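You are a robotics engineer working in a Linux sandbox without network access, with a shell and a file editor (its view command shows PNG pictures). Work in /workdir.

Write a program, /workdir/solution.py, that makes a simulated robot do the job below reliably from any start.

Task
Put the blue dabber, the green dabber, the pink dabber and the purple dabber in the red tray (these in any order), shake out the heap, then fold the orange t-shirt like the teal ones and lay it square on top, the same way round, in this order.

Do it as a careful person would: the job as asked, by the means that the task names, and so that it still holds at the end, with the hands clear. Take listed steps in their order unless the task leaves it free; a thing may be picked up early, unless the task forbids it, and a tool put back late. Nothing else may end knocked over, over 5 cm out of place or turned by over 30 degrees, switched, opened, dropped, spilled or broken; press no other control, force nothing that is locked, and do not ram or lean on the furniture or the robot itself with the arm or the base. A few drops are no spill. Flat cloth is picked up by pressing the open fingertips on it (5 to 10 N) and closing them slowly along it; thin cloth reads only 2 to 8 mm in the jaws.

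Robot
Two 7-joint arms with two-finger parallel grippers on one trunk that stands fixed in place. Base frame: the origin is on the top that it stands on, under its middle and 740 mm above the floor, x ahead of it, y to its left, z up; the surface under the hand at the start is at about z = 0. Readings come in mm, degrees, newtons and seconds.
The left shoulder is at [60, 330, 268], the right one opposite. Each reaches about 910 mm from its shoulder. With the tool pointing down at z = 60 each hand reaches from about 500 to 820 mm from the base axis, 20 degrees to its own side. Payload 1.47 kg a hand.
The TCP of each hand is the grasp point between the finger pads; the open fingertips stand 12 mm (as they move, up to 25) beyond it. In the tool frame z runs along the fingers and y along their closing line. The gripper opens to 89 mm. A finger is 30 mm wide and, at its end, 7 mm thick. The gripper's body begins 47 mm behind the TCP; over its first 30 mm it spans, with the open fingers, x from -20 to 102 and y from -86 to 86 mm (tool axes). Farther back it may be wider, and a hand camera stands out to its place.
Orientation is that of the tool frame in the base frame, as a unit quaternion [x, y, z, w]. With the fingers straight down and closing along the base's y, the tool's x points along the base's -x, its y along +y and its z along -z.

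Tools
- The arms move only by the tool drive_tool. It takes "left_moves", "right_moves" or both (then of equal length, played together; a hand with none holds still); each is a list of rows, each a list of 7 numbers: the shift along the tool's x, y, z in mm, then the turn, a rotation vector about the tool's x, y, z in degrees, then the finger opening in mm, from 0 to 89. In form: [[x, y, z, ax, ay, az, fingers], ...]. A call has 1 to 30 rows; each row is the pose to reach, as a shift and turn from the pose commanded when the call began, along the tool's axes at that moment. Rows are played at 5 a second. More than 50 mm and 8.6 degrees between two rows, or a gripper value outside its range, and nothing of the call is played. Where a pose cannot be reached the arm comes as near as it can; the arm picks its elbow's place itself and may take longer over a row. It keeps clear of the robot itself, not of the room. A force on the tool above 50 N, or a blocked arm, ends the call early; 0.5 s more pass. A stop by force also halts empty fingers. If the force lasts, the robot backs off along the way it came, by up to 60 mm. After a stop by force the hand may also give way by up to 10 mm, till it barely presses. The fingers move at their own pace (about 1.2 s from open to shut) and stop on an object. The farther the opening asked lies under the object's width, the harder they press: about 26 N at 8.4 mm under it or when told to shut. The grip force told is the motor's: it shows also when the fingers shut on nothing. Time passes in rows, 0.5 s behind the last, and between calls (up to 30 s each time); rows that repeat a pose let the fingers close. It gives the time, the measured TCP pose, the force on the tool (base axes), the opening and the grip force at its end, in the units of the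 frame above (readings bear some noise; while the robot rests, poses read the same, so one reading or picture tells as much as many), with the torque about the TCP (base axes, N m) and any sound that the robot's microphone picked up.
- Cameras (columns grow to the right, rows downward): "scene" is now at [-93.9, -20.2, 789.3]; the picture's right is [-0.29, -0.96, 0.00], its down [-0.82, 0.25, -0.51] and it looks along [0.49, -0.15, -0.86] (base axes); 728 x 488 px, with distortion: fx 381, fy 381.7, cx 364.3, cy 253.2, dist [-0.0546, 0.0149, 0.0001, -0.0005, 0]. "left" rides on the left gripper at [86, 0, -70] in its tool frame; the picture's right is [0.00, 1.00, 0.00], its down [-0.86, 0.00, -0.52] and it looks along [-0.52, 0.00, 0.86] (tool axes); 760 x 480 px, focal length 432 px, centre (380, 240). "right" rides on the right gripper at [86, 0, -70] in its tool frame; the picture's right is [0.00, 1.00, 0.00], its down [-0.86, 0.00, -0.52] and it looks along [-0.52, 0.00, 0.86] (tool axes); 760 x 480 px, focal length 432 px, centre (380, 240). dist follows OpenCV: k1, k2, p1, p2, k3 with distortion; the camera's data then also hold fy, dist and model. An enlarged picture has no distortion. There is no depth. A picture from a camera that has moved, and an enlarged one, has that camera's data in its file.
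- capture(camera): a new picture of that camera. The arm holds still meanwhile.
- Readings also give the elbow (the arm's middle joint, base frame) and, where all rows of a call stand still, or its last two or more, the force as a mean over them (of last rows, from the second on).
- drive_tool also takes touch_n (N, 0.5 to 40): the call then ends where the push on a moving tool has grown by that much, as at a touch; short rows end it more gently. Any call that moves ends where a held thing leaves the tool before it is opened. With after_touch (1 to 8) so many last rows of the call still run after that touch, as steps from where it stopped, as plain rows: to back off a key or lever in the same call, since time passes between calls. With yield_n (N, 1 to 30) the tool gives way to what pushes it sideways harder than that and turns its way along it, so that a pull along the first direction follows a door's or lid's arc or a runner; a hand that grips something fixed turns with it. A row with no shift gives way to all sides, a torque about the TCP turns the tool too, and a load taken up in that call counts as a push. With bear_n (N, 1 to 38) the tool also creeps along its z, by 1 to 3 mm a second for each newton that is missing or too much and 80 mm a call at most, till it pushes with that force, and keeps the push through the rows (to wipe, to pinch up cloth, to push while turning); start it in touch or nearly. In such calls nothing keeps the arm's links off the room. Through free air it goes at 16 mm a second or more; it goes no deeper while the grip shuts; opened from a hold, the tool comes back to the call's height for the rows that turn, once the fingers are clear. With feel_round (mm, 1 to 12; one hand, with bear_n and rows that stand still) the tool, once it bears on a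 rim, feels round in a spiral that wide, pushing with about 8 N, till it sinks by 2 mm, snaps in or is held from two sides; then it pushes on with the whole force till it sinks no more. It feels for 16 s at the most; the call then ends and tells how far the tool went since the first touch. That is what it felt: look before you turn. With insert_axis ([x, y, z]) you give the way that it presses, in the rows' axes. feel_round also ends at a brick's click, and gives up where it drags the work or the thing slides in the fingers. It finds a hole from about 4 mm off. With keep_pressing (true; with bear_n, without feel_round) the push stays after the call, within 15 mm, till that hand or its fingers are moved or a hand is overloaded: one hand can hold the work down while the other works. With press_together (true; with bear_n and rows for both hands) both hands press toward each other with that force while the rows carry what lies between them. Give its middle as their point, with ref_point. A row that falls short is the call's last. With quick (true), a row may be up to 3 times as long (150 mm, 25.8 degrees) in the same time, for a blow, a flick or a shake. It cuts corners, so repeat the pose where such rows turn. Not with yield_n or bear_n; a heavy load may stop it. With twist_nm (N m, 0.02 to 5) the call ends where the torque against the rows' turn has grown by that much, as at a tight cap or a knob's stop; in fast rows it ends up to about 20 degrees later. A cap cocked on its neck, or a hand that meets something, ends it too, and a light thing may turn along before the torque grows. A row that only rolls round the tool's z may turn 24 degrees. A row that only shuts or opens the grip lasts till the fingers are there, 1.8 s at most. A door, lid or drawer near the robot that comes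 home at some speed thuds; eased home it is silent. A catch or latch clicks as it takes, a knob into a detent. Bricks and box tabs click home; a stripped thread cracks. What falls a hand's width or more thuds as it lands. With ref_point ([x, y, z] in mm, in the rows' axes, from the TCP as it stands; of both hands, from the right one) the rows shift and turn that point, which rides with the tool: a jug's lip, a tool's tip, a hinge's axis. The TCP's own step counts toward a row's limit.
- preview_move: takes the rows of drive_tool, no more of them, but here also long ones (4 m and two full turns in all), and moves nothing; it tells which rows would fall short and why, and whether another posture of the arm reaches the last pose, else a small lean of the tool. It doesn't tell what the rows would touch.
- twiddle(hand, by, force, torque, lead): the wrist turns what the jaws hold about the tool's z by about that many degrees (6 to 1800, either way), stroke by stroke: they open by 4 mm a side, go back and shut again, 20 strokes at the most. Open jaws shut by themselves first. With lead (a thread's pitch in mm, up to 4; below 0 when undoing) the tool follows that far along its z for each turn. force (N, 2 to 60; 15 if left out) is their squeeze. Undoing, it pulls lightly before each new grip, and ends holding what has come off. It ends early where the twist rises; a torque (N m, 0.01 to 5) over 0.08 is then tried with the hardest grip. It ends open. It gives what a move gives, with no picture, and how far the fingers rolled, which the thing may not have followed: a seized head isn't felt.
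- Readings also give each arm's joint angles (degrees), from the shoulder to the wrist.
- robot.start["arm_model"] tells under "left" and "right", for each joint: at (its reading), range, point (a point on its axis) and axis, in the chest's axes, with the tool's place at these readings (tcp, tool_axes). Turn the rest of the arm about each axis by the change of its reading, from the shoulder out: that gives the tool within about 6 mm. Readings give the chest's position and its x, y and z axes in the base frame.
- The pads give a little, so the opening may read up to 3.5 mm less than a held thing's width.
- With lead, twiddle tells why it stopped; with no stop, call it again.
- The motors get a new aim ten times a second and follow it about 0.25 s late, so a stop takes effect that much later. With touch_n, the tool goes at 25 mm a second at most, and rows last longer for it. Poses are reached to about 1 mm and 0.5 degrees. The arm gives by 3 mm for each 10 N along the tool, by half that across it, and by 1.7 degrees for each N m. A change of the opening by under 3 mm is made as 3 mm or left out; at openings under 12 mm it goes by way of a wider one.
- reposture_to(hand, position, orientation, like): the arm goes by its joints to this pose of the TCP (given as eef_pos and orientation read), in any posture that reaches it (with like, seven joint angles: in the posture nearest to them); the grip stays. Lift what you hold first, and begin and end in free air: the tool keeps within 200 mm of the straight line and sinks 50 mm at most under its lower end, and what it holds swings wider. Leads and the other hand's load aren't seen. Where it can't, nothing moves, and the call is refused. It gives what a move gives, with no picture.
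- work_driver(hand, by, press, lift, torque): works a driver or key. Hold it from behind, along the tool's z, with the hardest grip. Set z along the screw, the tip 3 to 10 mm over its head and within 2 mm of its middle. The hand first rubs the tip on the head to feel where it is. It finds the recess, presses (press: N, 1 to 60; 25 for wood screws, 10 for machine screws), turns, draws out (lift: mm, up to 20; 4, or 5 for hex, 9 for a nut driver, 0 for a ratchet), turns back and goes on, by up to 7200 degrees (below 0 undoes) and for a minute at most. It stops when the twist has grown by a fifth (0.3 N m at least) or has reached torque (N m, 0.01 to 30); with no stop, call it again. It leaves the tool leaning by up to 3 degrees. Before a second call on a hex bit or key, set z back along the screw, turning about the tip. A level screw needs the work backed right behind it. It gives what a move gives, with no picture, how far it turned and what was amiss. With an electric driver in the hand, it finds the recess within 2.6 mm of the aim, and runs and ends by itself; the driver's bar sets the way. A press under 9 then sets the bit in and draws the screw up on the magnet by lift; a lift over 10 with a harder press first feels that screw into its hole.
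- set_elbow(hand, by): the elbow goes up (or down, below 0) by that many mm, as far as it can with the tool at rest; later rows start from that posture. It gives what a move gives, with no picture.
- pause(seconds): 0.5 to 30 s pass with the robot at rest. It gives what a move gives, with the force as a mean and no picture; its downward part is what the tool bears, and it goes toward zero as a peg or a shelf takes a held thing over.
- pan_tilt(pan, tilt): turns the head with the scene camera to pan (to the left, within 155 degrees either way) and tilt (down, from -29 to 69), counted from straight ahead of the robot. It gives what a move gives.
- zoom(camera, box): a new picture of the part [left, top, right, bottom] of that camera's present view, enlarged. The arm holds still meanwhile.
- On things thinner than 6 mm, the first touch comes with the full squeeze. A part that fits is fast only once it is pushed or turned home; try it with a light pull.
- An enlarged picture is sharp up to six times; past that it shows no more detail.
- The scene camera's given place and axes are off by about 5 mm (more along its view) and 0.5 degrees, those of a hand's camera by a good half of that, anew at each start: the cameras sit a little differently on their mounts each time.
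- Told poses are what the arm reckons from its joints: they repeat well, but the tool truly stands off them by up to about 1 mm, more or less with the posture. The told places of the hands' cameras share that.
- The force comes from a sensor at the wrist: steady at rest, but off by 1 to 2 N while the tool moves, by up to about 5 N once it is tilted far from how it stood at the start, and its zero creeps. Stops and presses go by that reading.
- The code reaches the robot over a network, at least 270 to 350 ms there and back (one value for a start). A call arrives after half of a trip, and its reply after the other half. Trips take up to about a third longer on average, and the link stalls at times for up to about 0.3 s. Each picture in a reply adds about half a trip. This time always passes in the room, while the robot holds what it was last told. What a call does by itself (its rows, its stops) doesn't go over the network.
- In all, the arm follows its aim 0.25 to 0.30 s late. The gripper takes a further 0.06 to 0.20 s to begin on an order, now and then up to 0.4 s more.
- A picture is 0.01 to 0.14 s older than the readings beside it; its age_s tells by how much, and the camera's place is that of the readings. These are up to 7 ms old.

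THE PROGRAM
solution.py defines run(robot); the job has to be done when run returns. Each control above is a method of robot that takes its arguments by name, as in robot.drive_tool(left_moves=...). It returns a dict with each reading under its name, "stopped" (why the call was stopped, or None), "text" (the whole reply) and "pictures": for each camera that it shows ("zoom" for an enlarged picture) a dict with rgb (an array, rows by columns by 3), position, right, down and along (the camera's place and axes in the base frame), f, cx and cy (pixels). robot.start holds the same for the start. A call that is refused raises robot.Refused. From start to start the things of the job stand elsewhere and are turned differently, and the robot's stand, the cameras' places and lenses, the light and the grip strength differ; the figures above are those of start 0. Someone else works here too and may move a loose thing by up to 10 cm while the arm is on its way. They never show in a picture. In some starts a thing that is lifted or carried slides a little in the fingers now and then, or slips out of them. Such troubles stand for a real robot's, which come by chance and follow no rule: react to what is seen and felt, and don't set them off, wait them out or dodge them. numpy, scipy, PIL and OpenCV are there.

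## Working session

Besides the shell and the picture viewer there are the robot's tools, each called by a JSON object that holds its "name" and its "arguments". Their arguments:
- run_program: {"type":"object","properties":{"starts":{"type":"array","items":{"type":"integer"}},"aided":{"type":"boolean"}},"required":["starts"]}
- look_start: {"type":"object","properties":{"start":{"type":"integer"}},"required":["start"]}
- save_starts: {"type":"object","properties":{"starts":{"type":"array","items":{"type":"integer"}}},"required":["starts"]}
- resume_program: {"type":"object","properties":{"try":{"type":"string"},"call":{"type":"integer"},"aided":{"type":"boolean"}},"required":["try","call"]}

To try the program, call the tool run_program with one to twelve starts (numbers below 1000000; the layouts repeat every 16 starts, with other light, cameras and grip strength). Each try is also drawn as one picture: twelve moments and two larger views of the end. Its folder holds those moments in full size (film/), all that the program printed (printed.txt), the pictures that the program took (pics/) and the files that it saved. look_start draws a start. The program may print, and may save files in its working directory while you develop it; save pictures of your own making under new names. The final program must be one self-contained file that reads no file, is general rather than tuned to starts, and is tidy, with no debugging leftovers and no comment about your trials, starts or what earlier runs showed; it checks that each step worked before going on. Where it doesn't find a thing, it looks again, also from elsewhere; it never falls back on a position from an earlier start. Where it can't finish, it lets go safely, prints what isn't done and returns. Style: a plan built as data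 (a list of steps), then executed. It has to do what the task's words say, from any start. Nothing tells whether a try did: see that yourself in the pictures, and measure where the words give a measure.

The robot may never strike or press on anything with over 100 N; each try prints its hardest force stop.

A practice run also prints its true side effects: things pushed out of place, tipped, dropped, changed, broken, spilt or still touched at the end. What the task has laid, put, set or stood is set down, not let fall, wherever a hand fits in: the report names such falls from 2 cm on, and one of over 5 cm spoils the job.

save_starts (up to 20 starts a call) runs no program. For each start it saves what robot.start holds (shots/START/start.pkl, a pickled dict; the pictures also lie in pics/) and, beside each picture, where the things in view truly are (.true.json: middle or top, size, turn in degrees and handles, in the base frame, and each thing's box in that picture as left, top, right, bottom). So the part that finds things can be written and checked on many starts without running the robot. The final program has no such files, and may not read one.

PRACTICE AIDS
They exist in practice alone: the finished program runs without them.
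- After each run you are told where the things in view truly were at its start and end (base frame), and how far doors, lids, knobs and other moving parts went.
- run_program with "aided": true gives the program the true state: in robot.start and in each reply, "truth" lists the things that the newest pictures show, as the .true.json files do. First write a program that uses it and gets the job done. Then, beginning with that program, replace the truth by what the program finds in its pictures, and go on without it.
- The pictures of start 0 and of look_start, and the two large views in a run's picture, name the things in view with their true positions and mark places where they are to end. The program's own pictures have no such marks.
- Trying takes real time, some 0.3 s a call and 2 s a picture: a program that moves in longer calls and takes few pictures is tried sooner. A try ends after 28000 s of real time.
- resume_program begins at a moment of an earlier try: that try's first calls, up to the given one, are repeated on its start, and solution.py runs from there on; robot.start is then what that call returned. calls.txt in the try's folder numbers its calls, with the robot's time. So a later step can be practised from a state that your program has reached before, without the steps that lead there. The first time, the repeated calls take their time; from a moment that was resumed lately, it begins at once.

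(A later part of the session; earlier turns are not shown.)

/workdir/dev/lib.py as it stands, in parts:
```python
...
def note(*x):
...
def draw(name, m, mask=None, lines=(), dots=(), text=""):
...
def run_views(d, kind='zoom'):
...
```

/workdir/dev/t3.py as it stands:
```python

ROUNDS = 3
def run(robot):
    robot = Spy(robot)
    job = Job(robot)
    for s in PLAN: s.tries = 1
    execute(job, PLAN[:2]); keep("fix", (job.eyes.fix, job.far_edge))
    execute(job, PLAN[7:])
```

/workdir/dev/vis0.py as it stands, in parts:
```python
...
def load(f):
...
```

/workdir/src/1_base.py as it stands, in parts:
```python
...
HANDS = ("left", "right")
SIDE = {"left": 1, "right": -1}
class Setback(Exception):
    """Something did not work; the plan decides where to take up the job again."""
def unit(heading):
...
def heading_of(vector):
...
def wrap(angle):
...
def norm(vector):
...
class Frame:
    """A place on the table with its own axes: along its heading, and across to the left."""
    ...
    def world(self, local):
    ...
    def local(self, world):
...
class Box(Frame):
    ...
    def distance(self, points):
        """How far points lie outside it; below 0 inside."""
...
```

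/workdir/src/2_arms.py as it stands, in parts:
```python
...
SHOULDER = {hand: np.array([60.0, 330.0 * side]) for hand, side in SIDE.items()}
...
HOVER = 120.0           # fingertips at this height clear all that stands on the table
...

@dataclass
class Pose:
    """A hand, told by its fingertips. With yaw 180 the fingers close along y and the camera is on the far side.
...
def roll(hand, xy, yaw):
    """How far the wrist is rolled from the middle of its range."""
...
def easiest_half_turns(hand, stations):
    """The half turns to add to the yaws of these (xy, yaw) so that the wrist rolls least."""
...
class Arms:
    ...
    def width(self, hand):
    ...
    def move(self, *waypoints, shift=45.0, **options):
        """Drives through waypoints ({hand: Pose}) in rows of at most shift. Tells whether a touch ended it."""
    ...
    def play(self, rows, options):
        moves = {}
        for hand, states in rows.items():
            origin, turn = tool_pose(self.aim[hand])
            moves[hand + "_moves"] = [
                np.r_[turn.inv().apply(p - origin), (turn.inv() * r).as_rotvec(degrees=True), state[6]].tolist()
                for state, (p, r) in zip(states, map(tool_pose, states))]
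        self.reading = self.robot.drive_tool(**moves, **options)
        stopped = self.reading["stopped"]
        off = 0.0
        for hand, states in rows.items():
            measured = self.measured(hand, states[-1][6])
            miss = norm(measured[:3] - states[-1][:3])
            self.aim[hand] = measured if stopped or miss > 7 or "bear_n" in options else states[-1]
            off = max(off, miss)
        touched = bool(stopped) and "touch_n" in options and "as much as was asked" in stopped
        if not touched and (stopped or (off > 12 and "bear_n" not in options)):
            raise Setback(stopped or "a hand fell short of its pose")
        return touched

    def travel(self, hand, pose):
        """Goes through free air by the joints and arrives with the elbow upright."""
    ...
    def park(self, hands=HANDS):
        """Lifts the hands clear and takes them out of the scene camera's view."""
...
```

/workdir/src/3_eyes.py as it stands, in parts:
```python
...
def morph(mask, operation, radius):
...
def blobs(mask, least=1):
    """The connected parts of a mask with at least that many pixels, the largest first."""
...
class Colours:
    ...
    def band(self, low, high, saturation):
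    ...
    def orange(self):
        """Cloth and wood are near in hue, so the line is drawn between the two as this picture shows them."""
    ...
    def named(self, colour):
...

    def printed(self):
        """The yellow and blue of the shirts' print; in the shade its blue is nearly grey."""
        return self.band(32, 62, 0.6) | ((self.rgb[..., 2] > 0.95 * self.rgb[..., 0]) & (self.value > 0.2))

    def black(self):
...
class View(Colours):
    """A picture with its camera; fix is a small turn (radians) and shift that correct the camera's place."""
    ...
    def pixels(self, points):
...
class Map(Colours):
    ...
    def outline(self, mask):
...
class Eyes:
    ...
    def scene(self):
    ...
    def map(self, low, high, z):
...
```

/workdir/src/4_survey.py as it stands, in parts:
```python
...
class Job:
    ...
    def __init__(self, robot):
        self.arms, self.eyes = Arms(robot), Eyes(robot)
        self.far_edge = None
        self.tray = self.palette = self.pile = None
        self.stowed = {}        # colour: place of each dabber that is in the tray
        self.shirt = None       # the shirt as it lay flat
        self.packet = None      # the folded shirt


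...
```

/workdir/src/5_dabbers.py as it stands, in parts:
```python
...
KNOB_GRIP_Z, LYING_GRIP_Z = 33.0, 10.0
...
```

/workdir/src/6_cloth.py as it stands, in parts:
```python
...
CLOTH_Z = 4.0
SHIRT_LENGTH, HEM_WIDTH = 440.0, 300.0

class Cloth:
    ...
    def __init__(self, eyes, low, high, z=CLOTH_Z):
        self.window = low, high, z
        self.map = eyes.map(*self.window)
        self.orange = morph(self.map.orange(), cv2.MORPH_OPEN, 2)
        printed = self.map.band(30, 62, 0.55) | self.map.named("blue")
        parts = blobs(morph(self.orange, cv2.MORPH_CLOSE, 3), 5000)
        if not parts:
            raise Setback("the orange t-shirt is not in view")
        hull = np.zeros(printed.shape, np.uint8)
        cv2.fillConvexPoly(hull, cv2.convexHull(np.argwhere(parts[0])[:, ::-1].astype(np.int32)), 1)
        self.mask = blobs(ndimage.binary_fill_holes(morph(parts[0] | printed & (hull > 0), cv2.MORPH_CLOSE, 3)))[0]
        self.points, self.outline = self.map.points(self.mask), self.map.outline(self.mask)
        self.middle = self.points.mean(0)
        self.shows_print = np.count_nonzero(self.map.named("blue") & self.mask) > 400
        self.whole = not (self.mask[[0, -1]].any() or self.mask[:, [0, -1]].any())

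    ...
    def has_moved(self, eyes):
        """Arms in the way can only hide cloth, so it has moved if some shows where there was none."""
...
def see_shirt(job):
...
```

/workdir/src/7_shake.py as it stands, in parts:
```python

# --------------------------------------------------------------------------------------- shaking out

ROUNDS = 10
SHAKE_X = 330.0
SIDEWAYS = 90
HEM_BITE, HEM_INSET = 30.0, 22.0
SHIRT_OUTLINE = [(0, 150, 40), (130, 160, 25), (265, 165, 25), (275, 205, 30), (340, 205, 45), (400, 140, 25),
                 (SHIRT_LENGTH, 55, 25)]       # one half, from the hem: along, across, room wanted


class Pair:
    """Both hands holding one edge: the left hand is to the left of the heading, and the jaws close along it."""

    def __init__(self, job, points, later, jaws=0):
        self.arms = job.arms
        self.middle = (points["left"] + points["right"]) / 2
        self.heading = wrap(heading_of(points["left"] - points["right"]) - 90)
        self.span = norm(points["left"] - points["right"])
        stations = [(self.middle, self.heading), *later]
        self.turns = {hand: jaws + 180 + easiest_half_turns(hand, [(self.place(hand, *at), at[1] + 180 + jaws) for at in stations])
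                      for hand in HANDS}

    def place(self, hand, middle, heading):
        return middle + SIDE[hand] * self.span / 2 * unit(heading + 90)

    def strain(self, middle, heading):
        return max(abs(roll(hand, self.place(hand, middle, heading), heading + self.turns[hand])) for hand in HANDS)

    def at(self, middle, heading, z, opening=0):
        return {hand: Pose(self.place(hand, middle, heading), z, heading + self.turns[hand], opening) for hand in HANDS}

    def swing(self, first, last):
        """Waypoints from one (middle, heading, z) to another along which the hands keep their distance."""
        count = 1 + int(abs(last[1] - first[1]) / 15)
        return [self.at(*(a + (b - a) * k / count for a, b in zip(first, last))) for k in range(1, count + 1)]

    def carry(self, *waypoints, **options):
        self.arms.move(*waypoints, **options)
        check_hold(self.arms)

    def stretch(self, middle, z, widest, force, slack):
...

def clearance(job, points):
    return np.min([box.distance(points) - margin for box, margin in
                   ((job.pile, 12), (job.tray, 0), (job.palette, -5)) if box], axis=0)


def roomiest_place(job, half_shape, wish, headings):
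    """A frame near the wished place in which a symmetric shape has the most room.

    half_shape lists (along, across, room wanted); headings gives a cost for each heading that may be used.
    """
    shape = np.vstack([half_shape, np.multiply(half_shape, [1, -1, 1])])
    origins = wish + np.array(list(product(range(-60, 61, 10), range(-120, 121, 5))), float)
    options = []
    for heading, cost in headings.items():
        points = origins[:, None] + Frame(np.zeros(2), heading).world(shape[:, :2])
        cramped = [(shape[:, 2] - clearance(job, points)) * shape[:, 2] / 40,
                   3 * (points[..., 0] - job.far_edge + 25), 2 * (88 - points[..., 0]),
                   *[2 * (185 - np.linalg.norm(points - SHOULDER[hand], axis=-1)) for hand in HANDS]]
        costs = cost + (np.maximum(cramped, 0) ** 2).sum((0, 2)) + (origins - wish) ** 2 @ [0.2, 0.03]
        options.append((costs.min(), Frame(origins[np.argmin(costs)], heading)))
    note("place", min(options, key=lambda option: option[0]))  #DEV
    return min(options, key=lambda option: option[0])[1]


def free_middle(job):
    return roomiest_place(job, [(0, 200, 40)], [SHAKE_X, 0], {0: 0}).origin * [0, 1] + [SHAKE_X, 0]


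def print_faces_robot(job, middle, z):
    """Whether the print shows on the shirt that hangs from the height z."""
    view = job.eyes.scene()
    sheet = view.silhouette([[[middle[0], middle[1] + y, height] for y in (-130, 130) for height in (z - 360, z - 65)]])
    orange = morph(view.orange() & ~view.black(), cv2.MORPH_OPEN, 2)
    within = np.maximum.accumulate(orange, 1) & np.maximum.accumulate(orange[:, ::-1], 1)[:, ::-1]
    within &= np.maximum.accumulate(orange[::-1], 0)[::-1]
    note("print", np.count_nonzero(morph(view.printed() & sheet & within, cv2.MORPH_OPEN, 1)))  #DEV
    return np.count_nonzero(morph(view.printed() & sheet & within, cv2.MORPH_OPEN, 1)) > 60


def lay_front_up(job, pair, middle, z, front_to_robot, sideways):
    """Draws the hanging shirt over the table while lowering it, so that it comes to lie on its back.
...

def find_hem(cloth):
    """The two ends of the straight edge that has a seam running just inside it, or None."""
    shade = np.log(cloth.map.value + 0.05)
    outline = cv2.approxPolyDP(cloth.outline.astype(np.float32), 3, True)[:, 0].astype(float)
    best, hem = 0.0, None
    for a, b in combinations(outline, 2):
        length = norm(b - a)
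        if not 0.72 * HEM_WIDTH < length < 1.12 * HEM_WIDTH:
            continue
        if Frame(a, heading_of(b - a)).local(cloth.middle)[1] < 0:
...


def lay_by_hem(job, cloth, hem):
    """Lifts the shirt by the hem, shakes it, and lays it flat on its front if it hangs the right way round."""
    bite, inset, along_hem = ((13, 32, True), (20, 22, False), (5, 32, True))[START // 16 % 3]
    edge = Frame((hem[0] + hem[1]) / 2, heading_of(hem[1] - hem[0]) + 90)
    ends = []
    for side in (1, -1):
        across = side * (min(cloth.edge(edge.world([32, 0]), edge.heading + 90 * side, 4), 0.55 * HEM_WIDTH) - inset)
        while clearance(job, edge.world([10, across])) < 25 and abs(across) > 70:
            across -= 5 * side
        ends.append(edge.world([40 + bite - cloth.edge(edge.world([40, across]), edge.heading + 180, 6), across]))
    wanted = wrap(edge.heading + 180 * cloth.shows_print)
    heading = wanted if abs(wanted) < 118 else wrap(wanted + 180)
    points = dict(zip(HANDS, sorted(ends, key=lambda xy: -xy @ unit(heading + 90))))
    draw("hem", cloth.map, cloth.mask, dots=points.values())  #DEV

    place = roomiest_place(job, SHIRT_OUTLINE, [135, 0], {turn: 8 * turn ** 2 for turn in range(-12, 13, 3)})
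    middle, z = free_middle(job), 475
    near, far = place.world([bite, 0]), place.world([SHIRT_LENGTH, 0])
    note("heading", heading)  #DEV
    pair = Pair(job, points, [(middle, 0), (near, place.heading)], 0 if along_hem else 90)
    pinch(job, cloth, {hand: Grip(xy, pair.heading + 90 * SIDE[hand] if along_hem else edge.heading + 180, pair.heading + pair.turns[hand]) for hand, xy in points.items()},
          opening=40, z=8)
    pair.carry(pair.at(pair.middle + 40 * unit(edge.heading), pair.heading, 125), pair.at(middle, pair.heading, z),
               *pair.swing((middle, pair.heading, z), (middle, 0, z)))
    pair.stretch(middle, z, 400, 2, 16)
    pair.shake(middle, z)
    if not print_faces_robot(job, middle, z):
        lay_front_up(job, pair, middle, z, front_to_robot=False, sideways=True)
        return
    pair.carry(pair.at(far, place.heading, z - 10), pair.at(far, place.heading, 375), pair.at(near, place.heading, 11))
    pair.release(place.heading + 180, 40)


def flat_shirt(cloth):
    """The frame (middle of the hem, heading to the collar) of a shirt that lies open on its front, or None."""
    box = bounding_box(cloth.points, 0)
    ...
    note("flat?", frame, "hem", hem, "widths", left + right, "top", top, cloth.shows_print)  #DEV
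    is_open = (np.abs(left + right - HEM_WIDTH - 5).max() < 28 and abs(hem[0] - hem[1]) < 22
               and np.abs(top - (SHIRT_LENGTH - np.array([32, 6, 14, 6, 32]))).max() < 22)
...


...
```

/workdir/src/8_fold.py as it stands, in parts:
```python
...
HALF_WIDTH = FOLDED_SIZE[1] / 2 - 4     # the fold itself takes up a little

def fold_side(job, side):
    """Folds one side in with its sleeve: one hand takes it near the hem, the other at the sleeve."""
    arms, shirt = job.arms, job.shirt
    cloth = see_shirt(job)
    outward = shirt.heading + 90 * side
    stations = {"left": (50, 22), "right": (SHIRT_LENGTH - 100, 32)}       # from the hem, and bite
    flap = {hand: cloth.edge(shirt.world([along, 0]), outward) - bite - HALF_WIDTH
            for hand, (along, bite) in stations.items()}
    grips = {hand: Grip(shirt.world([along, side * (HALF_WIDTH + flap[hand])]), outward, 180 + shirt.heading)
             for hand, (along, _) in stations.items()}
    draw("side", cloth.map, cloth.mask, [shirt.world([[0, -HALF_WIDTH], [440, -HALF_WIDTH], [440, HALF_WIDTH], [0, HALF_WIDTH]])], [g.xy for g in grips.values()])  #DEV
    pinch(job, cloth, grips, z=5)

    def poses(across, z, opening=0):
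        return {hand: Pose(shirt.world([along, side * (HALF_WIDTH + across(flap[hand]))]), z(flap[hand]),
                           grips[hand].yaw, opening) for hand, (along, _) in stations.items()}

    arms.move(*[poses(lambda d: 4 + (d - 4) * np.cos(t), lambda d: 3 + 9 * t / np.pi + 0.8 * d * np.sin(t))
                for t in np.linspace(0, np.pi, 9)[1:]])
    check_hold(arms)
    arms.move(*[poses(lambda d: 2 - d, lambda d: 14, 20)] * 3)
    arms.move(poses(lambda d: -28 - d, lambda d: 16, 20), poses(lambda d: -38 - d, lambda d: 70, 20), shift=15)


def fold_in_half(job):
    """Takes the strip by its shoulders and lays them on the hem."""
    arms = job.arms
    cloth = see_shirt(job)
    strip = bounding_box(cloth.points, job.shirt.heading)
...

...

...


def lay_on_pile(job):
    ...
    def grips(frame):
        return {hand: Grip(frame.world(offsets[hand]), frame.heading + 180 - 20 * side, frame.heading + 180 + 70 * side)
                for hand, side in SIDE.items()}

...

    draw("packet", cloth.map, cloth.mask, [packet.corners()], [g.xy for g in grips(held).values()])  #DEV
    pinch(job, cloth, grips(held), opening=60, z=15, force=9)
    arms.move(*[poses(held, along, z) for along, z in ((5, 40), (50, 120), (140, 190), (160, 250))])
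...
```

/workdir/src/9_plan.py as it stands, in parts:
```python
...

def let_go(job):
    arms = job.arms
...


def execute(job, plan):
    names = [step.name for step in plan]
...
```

```bash
cd /workdir; python3 - <<'E'
s=open('src/2_arms.py').read()
s=s.replace('''            self.aim[hand] = measured if stopped or miss > 7 or "bear_n" in options else states[-1]
''','''            cut_short = stopped or (miss > 4 and norm(self.reading[hand + "_contact_force"]) < 8)
            self.aim[hand] = measured if cut_short or "bear_n" in options else states[-1]
''').replace("miss > 4 and","miss > 7 and")
open('src/2_arms.py','w').write(s)

s=open('src/3_eyes.py').read()
s=s.replace('''    def printed(self):
        """The yellow and blue of the shirts' print; in the shade its blue is nearly grey."""
        return self.band(32, 62, 0.6) | ((self.rgb[..., 2] > 0.95 * self.rgb[..., 0]) & (self.value > 0.2))
''','''    def print_yellow(self):
        return self.band(31, 62, 0.55)

    def print_blue(self):
        """In the shade the blue of the shirts' print is nearly grey."""
        return (self.rgb[..., 2] > 0.95 * self.rgb[..., :2].max(-1)) & (self.value > 0.2)
''')
open('src/3_eyes.py','w').write(s)

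s=open('src/6_cloth.py').read()
s=s.replace("SHIRT_LENGTH, HEM_WIDTH = 440.0, 300.0","SHIRT_LENGTH, SHIRT_WIDTH = 440.0, 316.0")
s=s.replace('''self.map.band(30, 62, 0.55) | self.map.named("blue")''','''self.map.print_yellow() | self.map.named("blue")''')
i=s.index('@dataclass\nclass Grip')
s=s[:i]+'''def clearance(job, points):
    """How far points are from the things that stand round the shirt."""
    return np.min([box.distance(points) - margin for box, margin in
                   ((job.pile, 8), (job.tray, 0), (job.palette, -5)) if box], axis=0)


@dataclass
class Grip:
    """The inner finger stands on the cloth at xy; the other closes on it from the heading outward."""
    xy: np.ndarray
    outward: float
    yaw: float
    opening: int = 40

    def pose(self, z, opening):
        return Pose(self.xy + unit(self.outward) * max(opening, 5) / 2, z, self.yaw, opening)

    def room(self, job):
        footprint = list(product(np.linspace(-14, self.opening + 14, 4), (-20, 0, 20)))
        return clearance(job, Frame(self.xy, self.outward).world(footprint)).min()

    def make_room(self, job, heading, limit):
        """Shifts the grip along a heading till the open fingers are clear of other things."""
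        for _ in range(0, int(limit), 2):
            if self.room(job) > 3:
                return self
            self.xy = self.xy + 2 * unit(heading)
        raise Setback("there is no room for the fingers")


def holding(arms):
    return [hand for hand in HANDS if arms.width(hand) > arms.aim[hand][6] + 1.2]


def check_hold(arms, hands=HANDS):
    if set(hands) - set(holding(arms)):
        raise Setback("the fingers do not hold the cloth")


def pinch(job, cloth, grips, z=6, force=7, hover=HOVER, thickness=2.2):
    """Presses the open fingertips on the cloth and closes them slowly along it; a hand that misses bites deeper."""
    arms = job.arms

    def poses(height, shut=0.0):
        return {hand: grip.pose(height, grip.opening * (1 - shut)) for hand, grip in grips.items()}

    for hand, pose in poses(hover).items():
        arms.travel(hand, pose)
    if cloth.has_moved(job.eyes):
        raise Setback("the shirt has been moved")
    arms.move(poses(hover), poses(hover), poses(z + 55), shift=35)
    for attempt in range(3):
        if attempt:
            arms.move(poses(z + 4), poses(z + 4), poses(z + 4), poses(z + 25))
            for grip in grips.values():
                grip.xy = grip.xy - 8 * unit(grip.outward)
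            arms.move(poses(z + 25))
        level = z
        if arms.move(poses(z), touch_n=10):
            level = max(arms.tip(hand)[2] for hand in grips)
            if level > z + 14:
                raise Setback("the fingers met something above the cloth")
        arms.move(*[poses(level, shut) for shut in (0, 0, 0, 0.17, 0.35, 0.52, 0.7, 1)], bear_n=min(force + 2 * attempt, 10))
        grips = {hand: grip for hand, grip in grips.items() if arms.width(hand) < thickness}
        if not grips:
            return
    raise Setback("the fingers do not get hold of the cloth")
'''
open('src/6_cloth.py','w').write(s)

s=open('src/7_shake.py').read()
hem=s[s.index('def find_hem'):s.index('def lay_by_hem')].replace("0.72 * HEM_WIDTH < length < 1.12 * HEM_WIDTH","0.7 * SHIRT_WIDTH < length < 1.08 * SHIRT_WIDTH")
flat=s[s.index('def flat_shirt'):].replace("HEM_WIDTH - 5","SHIRT_WIDTH")
s='''

# --------------------------------------------------------------------------------------- shaking out

ROUNDS = 10
SHAKE_X = 330.0
HEM_BITE, HEM_INSET = 20.0, 22.0
HALF_SHIRT = np.array([(0, 158, 35), (130, 160, 25), (265, 165, 25), (275, 200, 30), (335, 225, 35), (400, 140, 25),
                       (SHIRT_LENGTH, 55, 25)])        # its outline from the hem up: along, across, room wanted
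FLAT_SHIRT = np.vstack([HALF_SHIRT, HALF_SHIRT * [1, -1, 1]])


class Pair:
    """Both hands holding the shirt side by side; the left hand is to the left of the heading.

    With jaws 0 they close along the line between the hands, with 90 across it.
    """

    def __init__(self, arms, points, later, jaws):
        self.arms = arms
        self.middle = (points["left"] + points["right"]) / 2
        self.heading = wrap(heading_of(points["left"] - points["right"]) - 90)
        self.span = norm(points["left"] - points["right"])
        self.turns = {}
        for hand in HANDS:
            stations = [(self.place(hand, middle, heading), heading + jaws)
                        for middle, heading in [(self.middle, self.heading), *later]]
            self.turns[hand] = jaws + easiest_half_turns(hand, stations)

    def place(self, hand, middle, heading):
        return middle + SIDE[hand] * self.span / 2 * unit(heading + 90)

    def strain(self, middle, heading):
        return max(abs(roll(hand, self.place(hand, middle, heading), heading + self.turns[hand])) for hand in HANDS)

    def at(self, middle, heading, z):
        return {hand: Pose(self.place(hand, middle, heading), z, heading + self.turns[hand]) for hand in HANDS}

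    def swing(self, first, last):
        """Waypoints from one (middle, heading, z) to another along which the hands keep their distance."""
        count = 1 + int(abs(last[1] - first[1]) / 15)
        return [self.at(*(a + (b - a) * k / count for a, b in zip(first, last))) for k in range(1, count + 1)]

    def carry(self, *waypoints, **options):
        self.arms.move(*waypoints, **options)
        check_hold(self.arms)

    def stretch(self, middle, z, widest, force, slack):
        """Parts the hands till the cloth pulls, then eases off."""
        self.span = widest
        self.carry(self.at(middle, 0, z), touch_n=force)
        self.span = norm((self.arms.tip("left") - self.arms.tip("right"))[:2]) - slack
        note("span", self.span + slack)  #DEV

    def shake(self, middle, z):
        self.carry(*[self.at(middle, 0, z + rise) for rise in (0, 90, 0, 90, 0, 0, 0)], shift=110)

    def release(self, heading, stroke):
        """Opens, and strokes the edge that was held out along the heading."""
        tips = {hand: self.arms.tip(hand) for hand in HANDS}

        def poses(further, rise):
            return {hand: self.arms.pose(hand, xy=tip[:2] + further * unit(heading), z=tip[2] + rise, opening=22)
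                    for hand, tip in tips.items()}

        self.arms.move(*[poses(4, 0)] * 3)
        self.arms.move(poses(4 + stroke, 0), poses(8 + stroke, 60), shift=12)


class Hanging:
    """The shirt hanging from the height z: its outline as (drop, across), and which side it shows the robot."""

    def __init__(self, view, middle, z):
        drop, across = np.mgrid[0:z - 15:2, -300:301:2]
        source = view.pixels(np.stack([middle[0] + 0 * drop, middle[1] + across, z - drop], -1)).astype(np.float32)

        def upright(mask):
            sheet = cv2.remap(mask.astype(np.uint8), source[..., 0], source[..., 1], cv2.INTER_NEAREST)
            return morph(sheet, cv2.MORPH_OPEN, 1)

        parts = blobs(morph(upright(view.orange() & ~view.black()), cv2.MORPH_CLOSE, 2), 2000)
        if not parts:
            raise Setback("the shirt does not hang from the hands")
        cloth = parts[0]
        within = (np.maximum.accumulate(cloth, 1) & np.maximum.accumulate(cloth[:, ::-1], 1)[:, ::-1]
                  & np.maximum.accumulate(cloth[::-1], 0)[::-1])
        printed = (upright(view.print_blue()) & (drop > 15) | upright(view.print_yellow()) & (drop > 70)) & within
        self.shows_front = np.count_nonzero(printed) > 70
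        self.outline = cv2.convexHull(np.stack([drop[cloth], across[cloth]], -1).astype(np.float32))[:, 0]
        self.outline = cv2.approxPolyDP(self.outline, 12, True)[:, 0].astype(float)
        note("print", np.count_nonzero(printed), self.outline.tolist())  #DEV


def roomiest_place(job, shape, wish, headings):
    """A frame near the wished place in which a shape has the most room.

    shape lists (along, across, room wanted); headings gives a cost for each heading that may be used.
    """
    shape = np.asarray(shape, float)
    origins = wish + np.array(list(product(range(-60, 61, 10), range(-120, 121, 5))), float)
    options = []
    for heading, cost in headings.items():
        points = origins[:, None] + Frame(np.zeros(2), heading).world(shape[:, :2])
        cramped = [(shape[:, 2] - clearance(job, points)) * shape[:, 2] / 30,
                   3 * (points[..., 0] - job.far_edge + 22), 2 * (85 - points[..., 0]),
                   *[2 * (185 - np.linalg.norm(points - SHOULDER[hand], axis=-1)) for hand in HANDS]]
        costs = cost + (np.maximum(cramped, 0) ** 2).sum((0, 2)) + (origins - wish) ** 2 @ [0.1, 0.03]
        options.append((costs.min(), Frame(origins[np.argmin(costs)], heading)))
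    note("place", min(options, key=lambda option: option[0]))  #DEV
    return min(options, key=lambda option: option[0])[1]


def free_middle(job):
    """The middle of the lane between the things to the left and to the right."""
    lanes = np.stack(np.meshgrid(np.arange(200, job.far_edge - 50, 20), np.arange(-80, 81, 5.0)), -1)
    return np.array([SHAKE_X, lanes[np.argmax(clearance(job, lanes).min(1)), 0, 1]])


def lay_front_up(job, pair, hanging, middle, z, sideways):
    """Draws the hanging shirt over the table while lowering it, so that it comes to lie on its back.

    Laid sideways, it can be taken up again with the hands changed over, which turns it round.
    """
    behind, mirror = (180, -1) if hanging.shows_front else (0, 1)
    half = min(hanging.outline[:, 0].max(), 300 if sideways else 380) / 2
    span = min(pair.span, 340)
    shape = [(along - half, side * span / 2, room) for side in (1, -1) for along, room in ((0, 55), (50, 45))]
    shape += [(min(drop - half, half), mirror * across, 35) for drop, across in hanging.outline if drop > 110]
    headings = {heading + turn + behind: cost + 4 * turn ** 2 + 3 * max(pair.strain(middle, heading + turn) - 125, 0) ** 2
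                for heading, cost in (((90, 0), (-98, 2000)) if sideways else ((0, 0),)) for turn in range(-12, 13, 4)}
    place = roomiest_place(job, shape, middle, headings)
    heading = place.heading - behind

    def drawn(share, height):
        return pair.at(place.world([half * (1 - 2 * share), 0]), heading, height)

    top = max(2 * half - 5, 200)
    way = [*pair.swing((middle, 0, z), (place.world([half, 0]), heading, top + 60)), drawn(0, top), drawn(0.3, 0.72 * top)]
    pair.span = span
    pair.carry(*way, drawn(0.6, 0.44 * top), drawn(0.9, 68), drawn(1, 14))
    job.let_go_at = [job.arms.tip(hand)[:2] for hand in HANDS]
    return place.heading + 180


def far_corners(job, cloth):
    """The two corners that lie farthest apart, above all sideways, but not the two that were held last."""
    free = cloth.points[(clearance(job, cloth.points) > 25) & (cloth.points[:, 0] < job.far_edge - 15)]
    if len(free) < 3000:
        raise Setback("the shirt lies on other things")
    corners = cv2.convexHull(free.astype(np.float32))[:, 0].astype(float)

    def merit(two):
        again = all(any(norm(corner - xy) < 80 for xy in job.let_go_at) for corner in two)
        return norm((two[0] - two[1]) * [0.7, 1]) * (0.5 if again else 1)

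    return dict(zip(HANDS, sorted(max(combinations(corners, 2), key=merit), key=lambda corner: -corner[1])))


def spread_by_corners(job, cloth):
    """Lifts the shirt by two far corners, stretches and shakes it, and lays it down again."""
    points = {hand: xy + 32 * unit(heading_of(cloth.middle - xy)) for hand, xy in far_corners(job, cloth).items()}
    draw("corners", cloth.map, cloth.mask, dots=points.values())  #DEV
    middle, z = free_middle(job), 445
    pair = Pair(job.arms, points, [(middle, 0), (middle, 90)], jaws=0)
    grips = {hand: Grip(xy, pair.heading + 90 * SIDE[hand], pair.heading + pair.turns[hand], 44)
             .make_room(job, heading_of(cloth.middle - xy), 60) for hand, xy in points.items()}
    pinch(job, cloth, grips, z=9, hover=HOVER + 30, thickness=1.5)
    pair.span = norm(grips["left"].xy - grips["right"].xy)
    lifted = ((grips["left"].xy + grips["right"].xy) / 2, pair.heading, 175)
    pair.carry(pair.at(*lifted), *pair.swing(lifted, (middle, 0, z)))
    pair.stretch(middle, z, 560, 3, 20)
    pair.shake(middle, z)
    hanging = Hanging(job.eyes.scene(), middle, z)
    pair.release(lay_front_up(job, pair, hanging, middle, z, sideways=hanging.shows_front and pair.span < 435), 0)


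'''+hem+'''def lay_by_hem(job, cloth, hem):
    """Lifts the shirt by the hem, shakes it, and lays it flat on its front if it hangs the right way round."""
    edge = Frame((hem[0] + hem[1]) / 2, heading_of(hem[1] - hem[0]) + 90)
    ends = []
    for side in (1, -1):
        across = side * (min(cloth.edge(edge.world([32, 0]), edge.heading + 90 * side, 4), 0.53 * SHIRT_WIDTH) - HEM_INSET)
        along = 40 + HEM_BITE - cloth.edge(edge.world([40, across]), edge.heading + 180, 6)
        ends.append(Grip(edge.world([along, across]), edge.heading + 180, 0).make_room(job, edge.heading - 90 * side, 70))
    heading = wrap(edge.heading + 180 * cloth.shows_print)
    heading += 180 * (abs(heading) > 112)
    grips = dict(zip(HANDS, sorted(ends, key=lambda grip: -grip.xy @ unit(heading + 90))))
    draw("hem", cloth.map, cloth.mask, dots=[grip.xy for grip in grips.values()])  #DEV

    place = roomiest_place(job, FLAT_SHIRT, [140, 0], {turn: 3 * turn ** 2 for turn in range(-15, 16, 3)})
    middle, z = free_middle(job), 475
    near, far = place.world([HEM_BITE, 0]), place.world([SHIRT_LENGTH, 0])
    pair = Pair(job.arms, {hand: grip.xy for hand, grip in grips.items()}, [(middle, 0), (near, place.heading)], jaws=90)
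    note("heading", pair.heading, pair.span)  #DEV
    for hand, grip in grips.items():
        grip.yaw = pair.heading + pair.turns[hand]
    pinch(job, cloth, grips, z=7)
    pair.span -= 8
    pair.carry(pair.at(pair.middle + 40 * unit(edge.heading), pair.heading, 125), pair.at(middle, pair.heading, z),
               *pair.swing((middle, pair.heading, z), (middle, 0, z)))
    pair.stretch(middle, z, SHIRT_WIDTH - 16, 2, 16)
    pair.shake(middle, z)
    hanging = Hanging(job.eyes.scene(), middle, z)
    if hanging.shows_front:
        pair.carry(pair.at(far, place.heading, z - 10), pair.at(far, place.heading, 375), pair.at(near, place.heading, 11))
        pair.release(place.heading + 180, 40)
    else:
        pair.release(lay_front_up(job, pair, hanging, middle, z, sideways=True), 25)


'''+flat
open('src/7_shake.py','w').write(s)

s=open('src/4_survey.py').read()
s=s.replace('''        self.shirt = None ''','''        self.let_go_at = []     # where the hands last let go of the unfolded shirt
        self.shirt = None ''')
open('src/4_survey.py','w').write(s)

s=open('src/8_fold.py').read()
i,j=s.index('def fold_side'),s.index('def fold_in_half')
s=s[:i]+'''def fold_side(job, side):
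    """Folds one side in with its sleeve: one hand takes it near the hem, the other at the sleeve."""
    arms, shirt = job.arms, job.shirt
    cloth = see_shirt(job)
    outward = shirt.heading + 90 * side
    grips = {}
    for hand, along, bite in (("left", 50, 22), ("right", SHIRT_LENGTH - 105, 32)):
        xy = shirt.world([along, side * (cloth.edge(shirt.world([along, 0]), outward) - bite)])
        grips[hand] = Grip(xy, outward, 180 + shirt.heading, 38).make_room(job, outward + 180, 70)
    draw("side", cloth.map, cloth.mask, [shirt.world([[0, -HALF_WIDTH], [440, -HALF_WIDTH], [440, HALF_WIDTH], [0, HALF_WIDTH]])], [g.xy for g in grips.values()])  #DEV
    pinch(job, cloth, grips, z=5)

    def poses(turn, rise, further=0, opening=0):
        result = {}
        for hand, grip in grips.items():
            along, across = shirt.local(grip.xy)
            flap = side * across - HALF_WIDTH
            across = HALF_WIDTH + 4 + (flap - 4) * np.cos(turn) - further
            result[hand] = Pose(shirt.world([along, side * across]), rise + 0.8 * flap * np.sin(turn), grip.yaw, opening)
        return result

    arms.move(*[poses(turn, 3 + 3 * turn) for turn in np.linspace(0, np.pi, 9)[1:]])
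    check_hold(arms)
    arms.move(*[poses(np.pi, 14, 6, 20)] * 3)
    arms.move(poses(np.pi, 16, 36, 20), poses(np.pi, 70, 46, 20), shift=15)


'''+s[j:]
s=s.replace("frame.heading + 180 + 70 * side)","frame.heading + 180 + 70 * side, 60)").replace("opening=60, z=15, force=9","z=15, force=9, thickness=4")
open('src/8_fold.py','w').write(s)

s=open('src/9_plan.py').read()
i,j=s.index('def let_go'),s.index('def execute')
s=s[:i]+'''def set_down(job):
    """Brings what the hands hold down to the table: cloth is drawn out along the free lane."""
    arms = job.arms
    full = holding(arms)
    if any(arms.width(hand) > 14 for hand in full):
        arms.move({hand: arms.pose(hand, z=LYING_GRIP_Z) for hand in full}, touch_n=3)
    elif any(arms.tip(hand)[2] > 40 for hand in full):
        arms.move({hand: arms.pose(hand, z=max(arms.tip(hand)[2], 250)) for hand in HANDS})
        arms.park([hand for hand in HANDS if hand not in full])
        middle = np.mean([arms.tip(hand)[:2] for hand in full], axis=0)
        lane, reach = free_middle(job), 150 - abs(arms.tip(full[0])[0] - middle[0])
        arms.move(*[{hand: arms.pose(hand, xy=arms.tip(hand)[:2] - middle + lane + [ahead, 0], z=z) for hand in full}
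                    for ahead, z in ((0, 520), (reach, 480), (-reach, 100), (-reach, 25))])


def open_hands(job):
    arms = job.arms
    arms.move(*[{hand: arms.pose(hand, opening=min(max(arms.width(hand) + 14, 30), 60)) for hand in HANDS}] * 4)


def let_go(job):
    """Sets down what is held, opens the hands and takes them away; each part is tried even if another fails."""
    for part in (set_down, open_hands, lambda job: job.arms.park()):
        try:
            part(job)
        except (Setback, job.arms.robot.Refused) as trouble:
            print(f"while letting go: {trouble}")


'''+s[j:]
open('src/9_plan.py','w').write(s)
E
cat > /tmp/c.py <<'E'
exec(open('/workdir/dev/lib.py').read())
for d in sorted(glob.glob('runs/015_*')):
  for (f,fix,fe),z in zip(run_views(d[5:],'scene')[3:5],(445,475)):
    print(f[5:],end=''); Hanging(View(load(f),fix),np.array([330,-30]),z)
E
python3 /tmp/c.py | sed 's/\.0//g'; ./build.sh dev/t3.py
```

```text
dir/runs/015_start16/pics/036_scene.png    print 612 [[320, 170], [44, 212], [4, 184], [0, -204], [18, -234], [300, -114]]
dir/runs/015_start16/pics/063_scene.png    print 0 [[426, 150], [0, 122], [8, -174], [458, -206], [458, 10]]
dir/runs/015_start22/pics/036_scene.png    print 0 [[22, 246], [0, 240], [0, -160], [26, -188], [74, -190], [240, -150], [298, 124]]
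dir/runs/015_start22/pics/063_scene.png    print 1046 [[450, 218], [12, 198], [10, -124], [354, -148], [446, -132]]
dir/runs/015_start3/pics/036_scene.png    print 630 [[322, 238], [48, 278], [10, 248], [0, -144], [18, -174], [298, -60]]
dir/runs/015_start3/pics/063_scene.png    print 0 [[422, 234], [6, 178], [0, -98], [24, -116], [432, -158], [458, -76], [458, 76]]
dir/runs/015_start39/pics/036_scene.png    print 603 [[322, 140], [48, 182], [8, 156], [0, -228], [16, -258], [300, -146]]
dir/runs/015_start46/pics/036_scene.png    print 0 [[6, 300], [0, -94], [26, -122], [230, -90], [258, -36], [296, 194]]
dir/runs/015_start46/pics/063_scene.png    print 1397 [[458, 300], [14, 250], [10, -46], [368, -96], [440, -86], [458, -62]]
dir/runs/015_start5/pics/036_scene.png    print 0 [[20, 154], [0, -256], [26, -290], [72, -294], [244, -238], [298, 26]]
dir/runs/015_start5/pics/063_scene.png    print 379 [[442, 52], [340, 126], [0, 66], [4, -204], [458, -286], [458, -20]]
```

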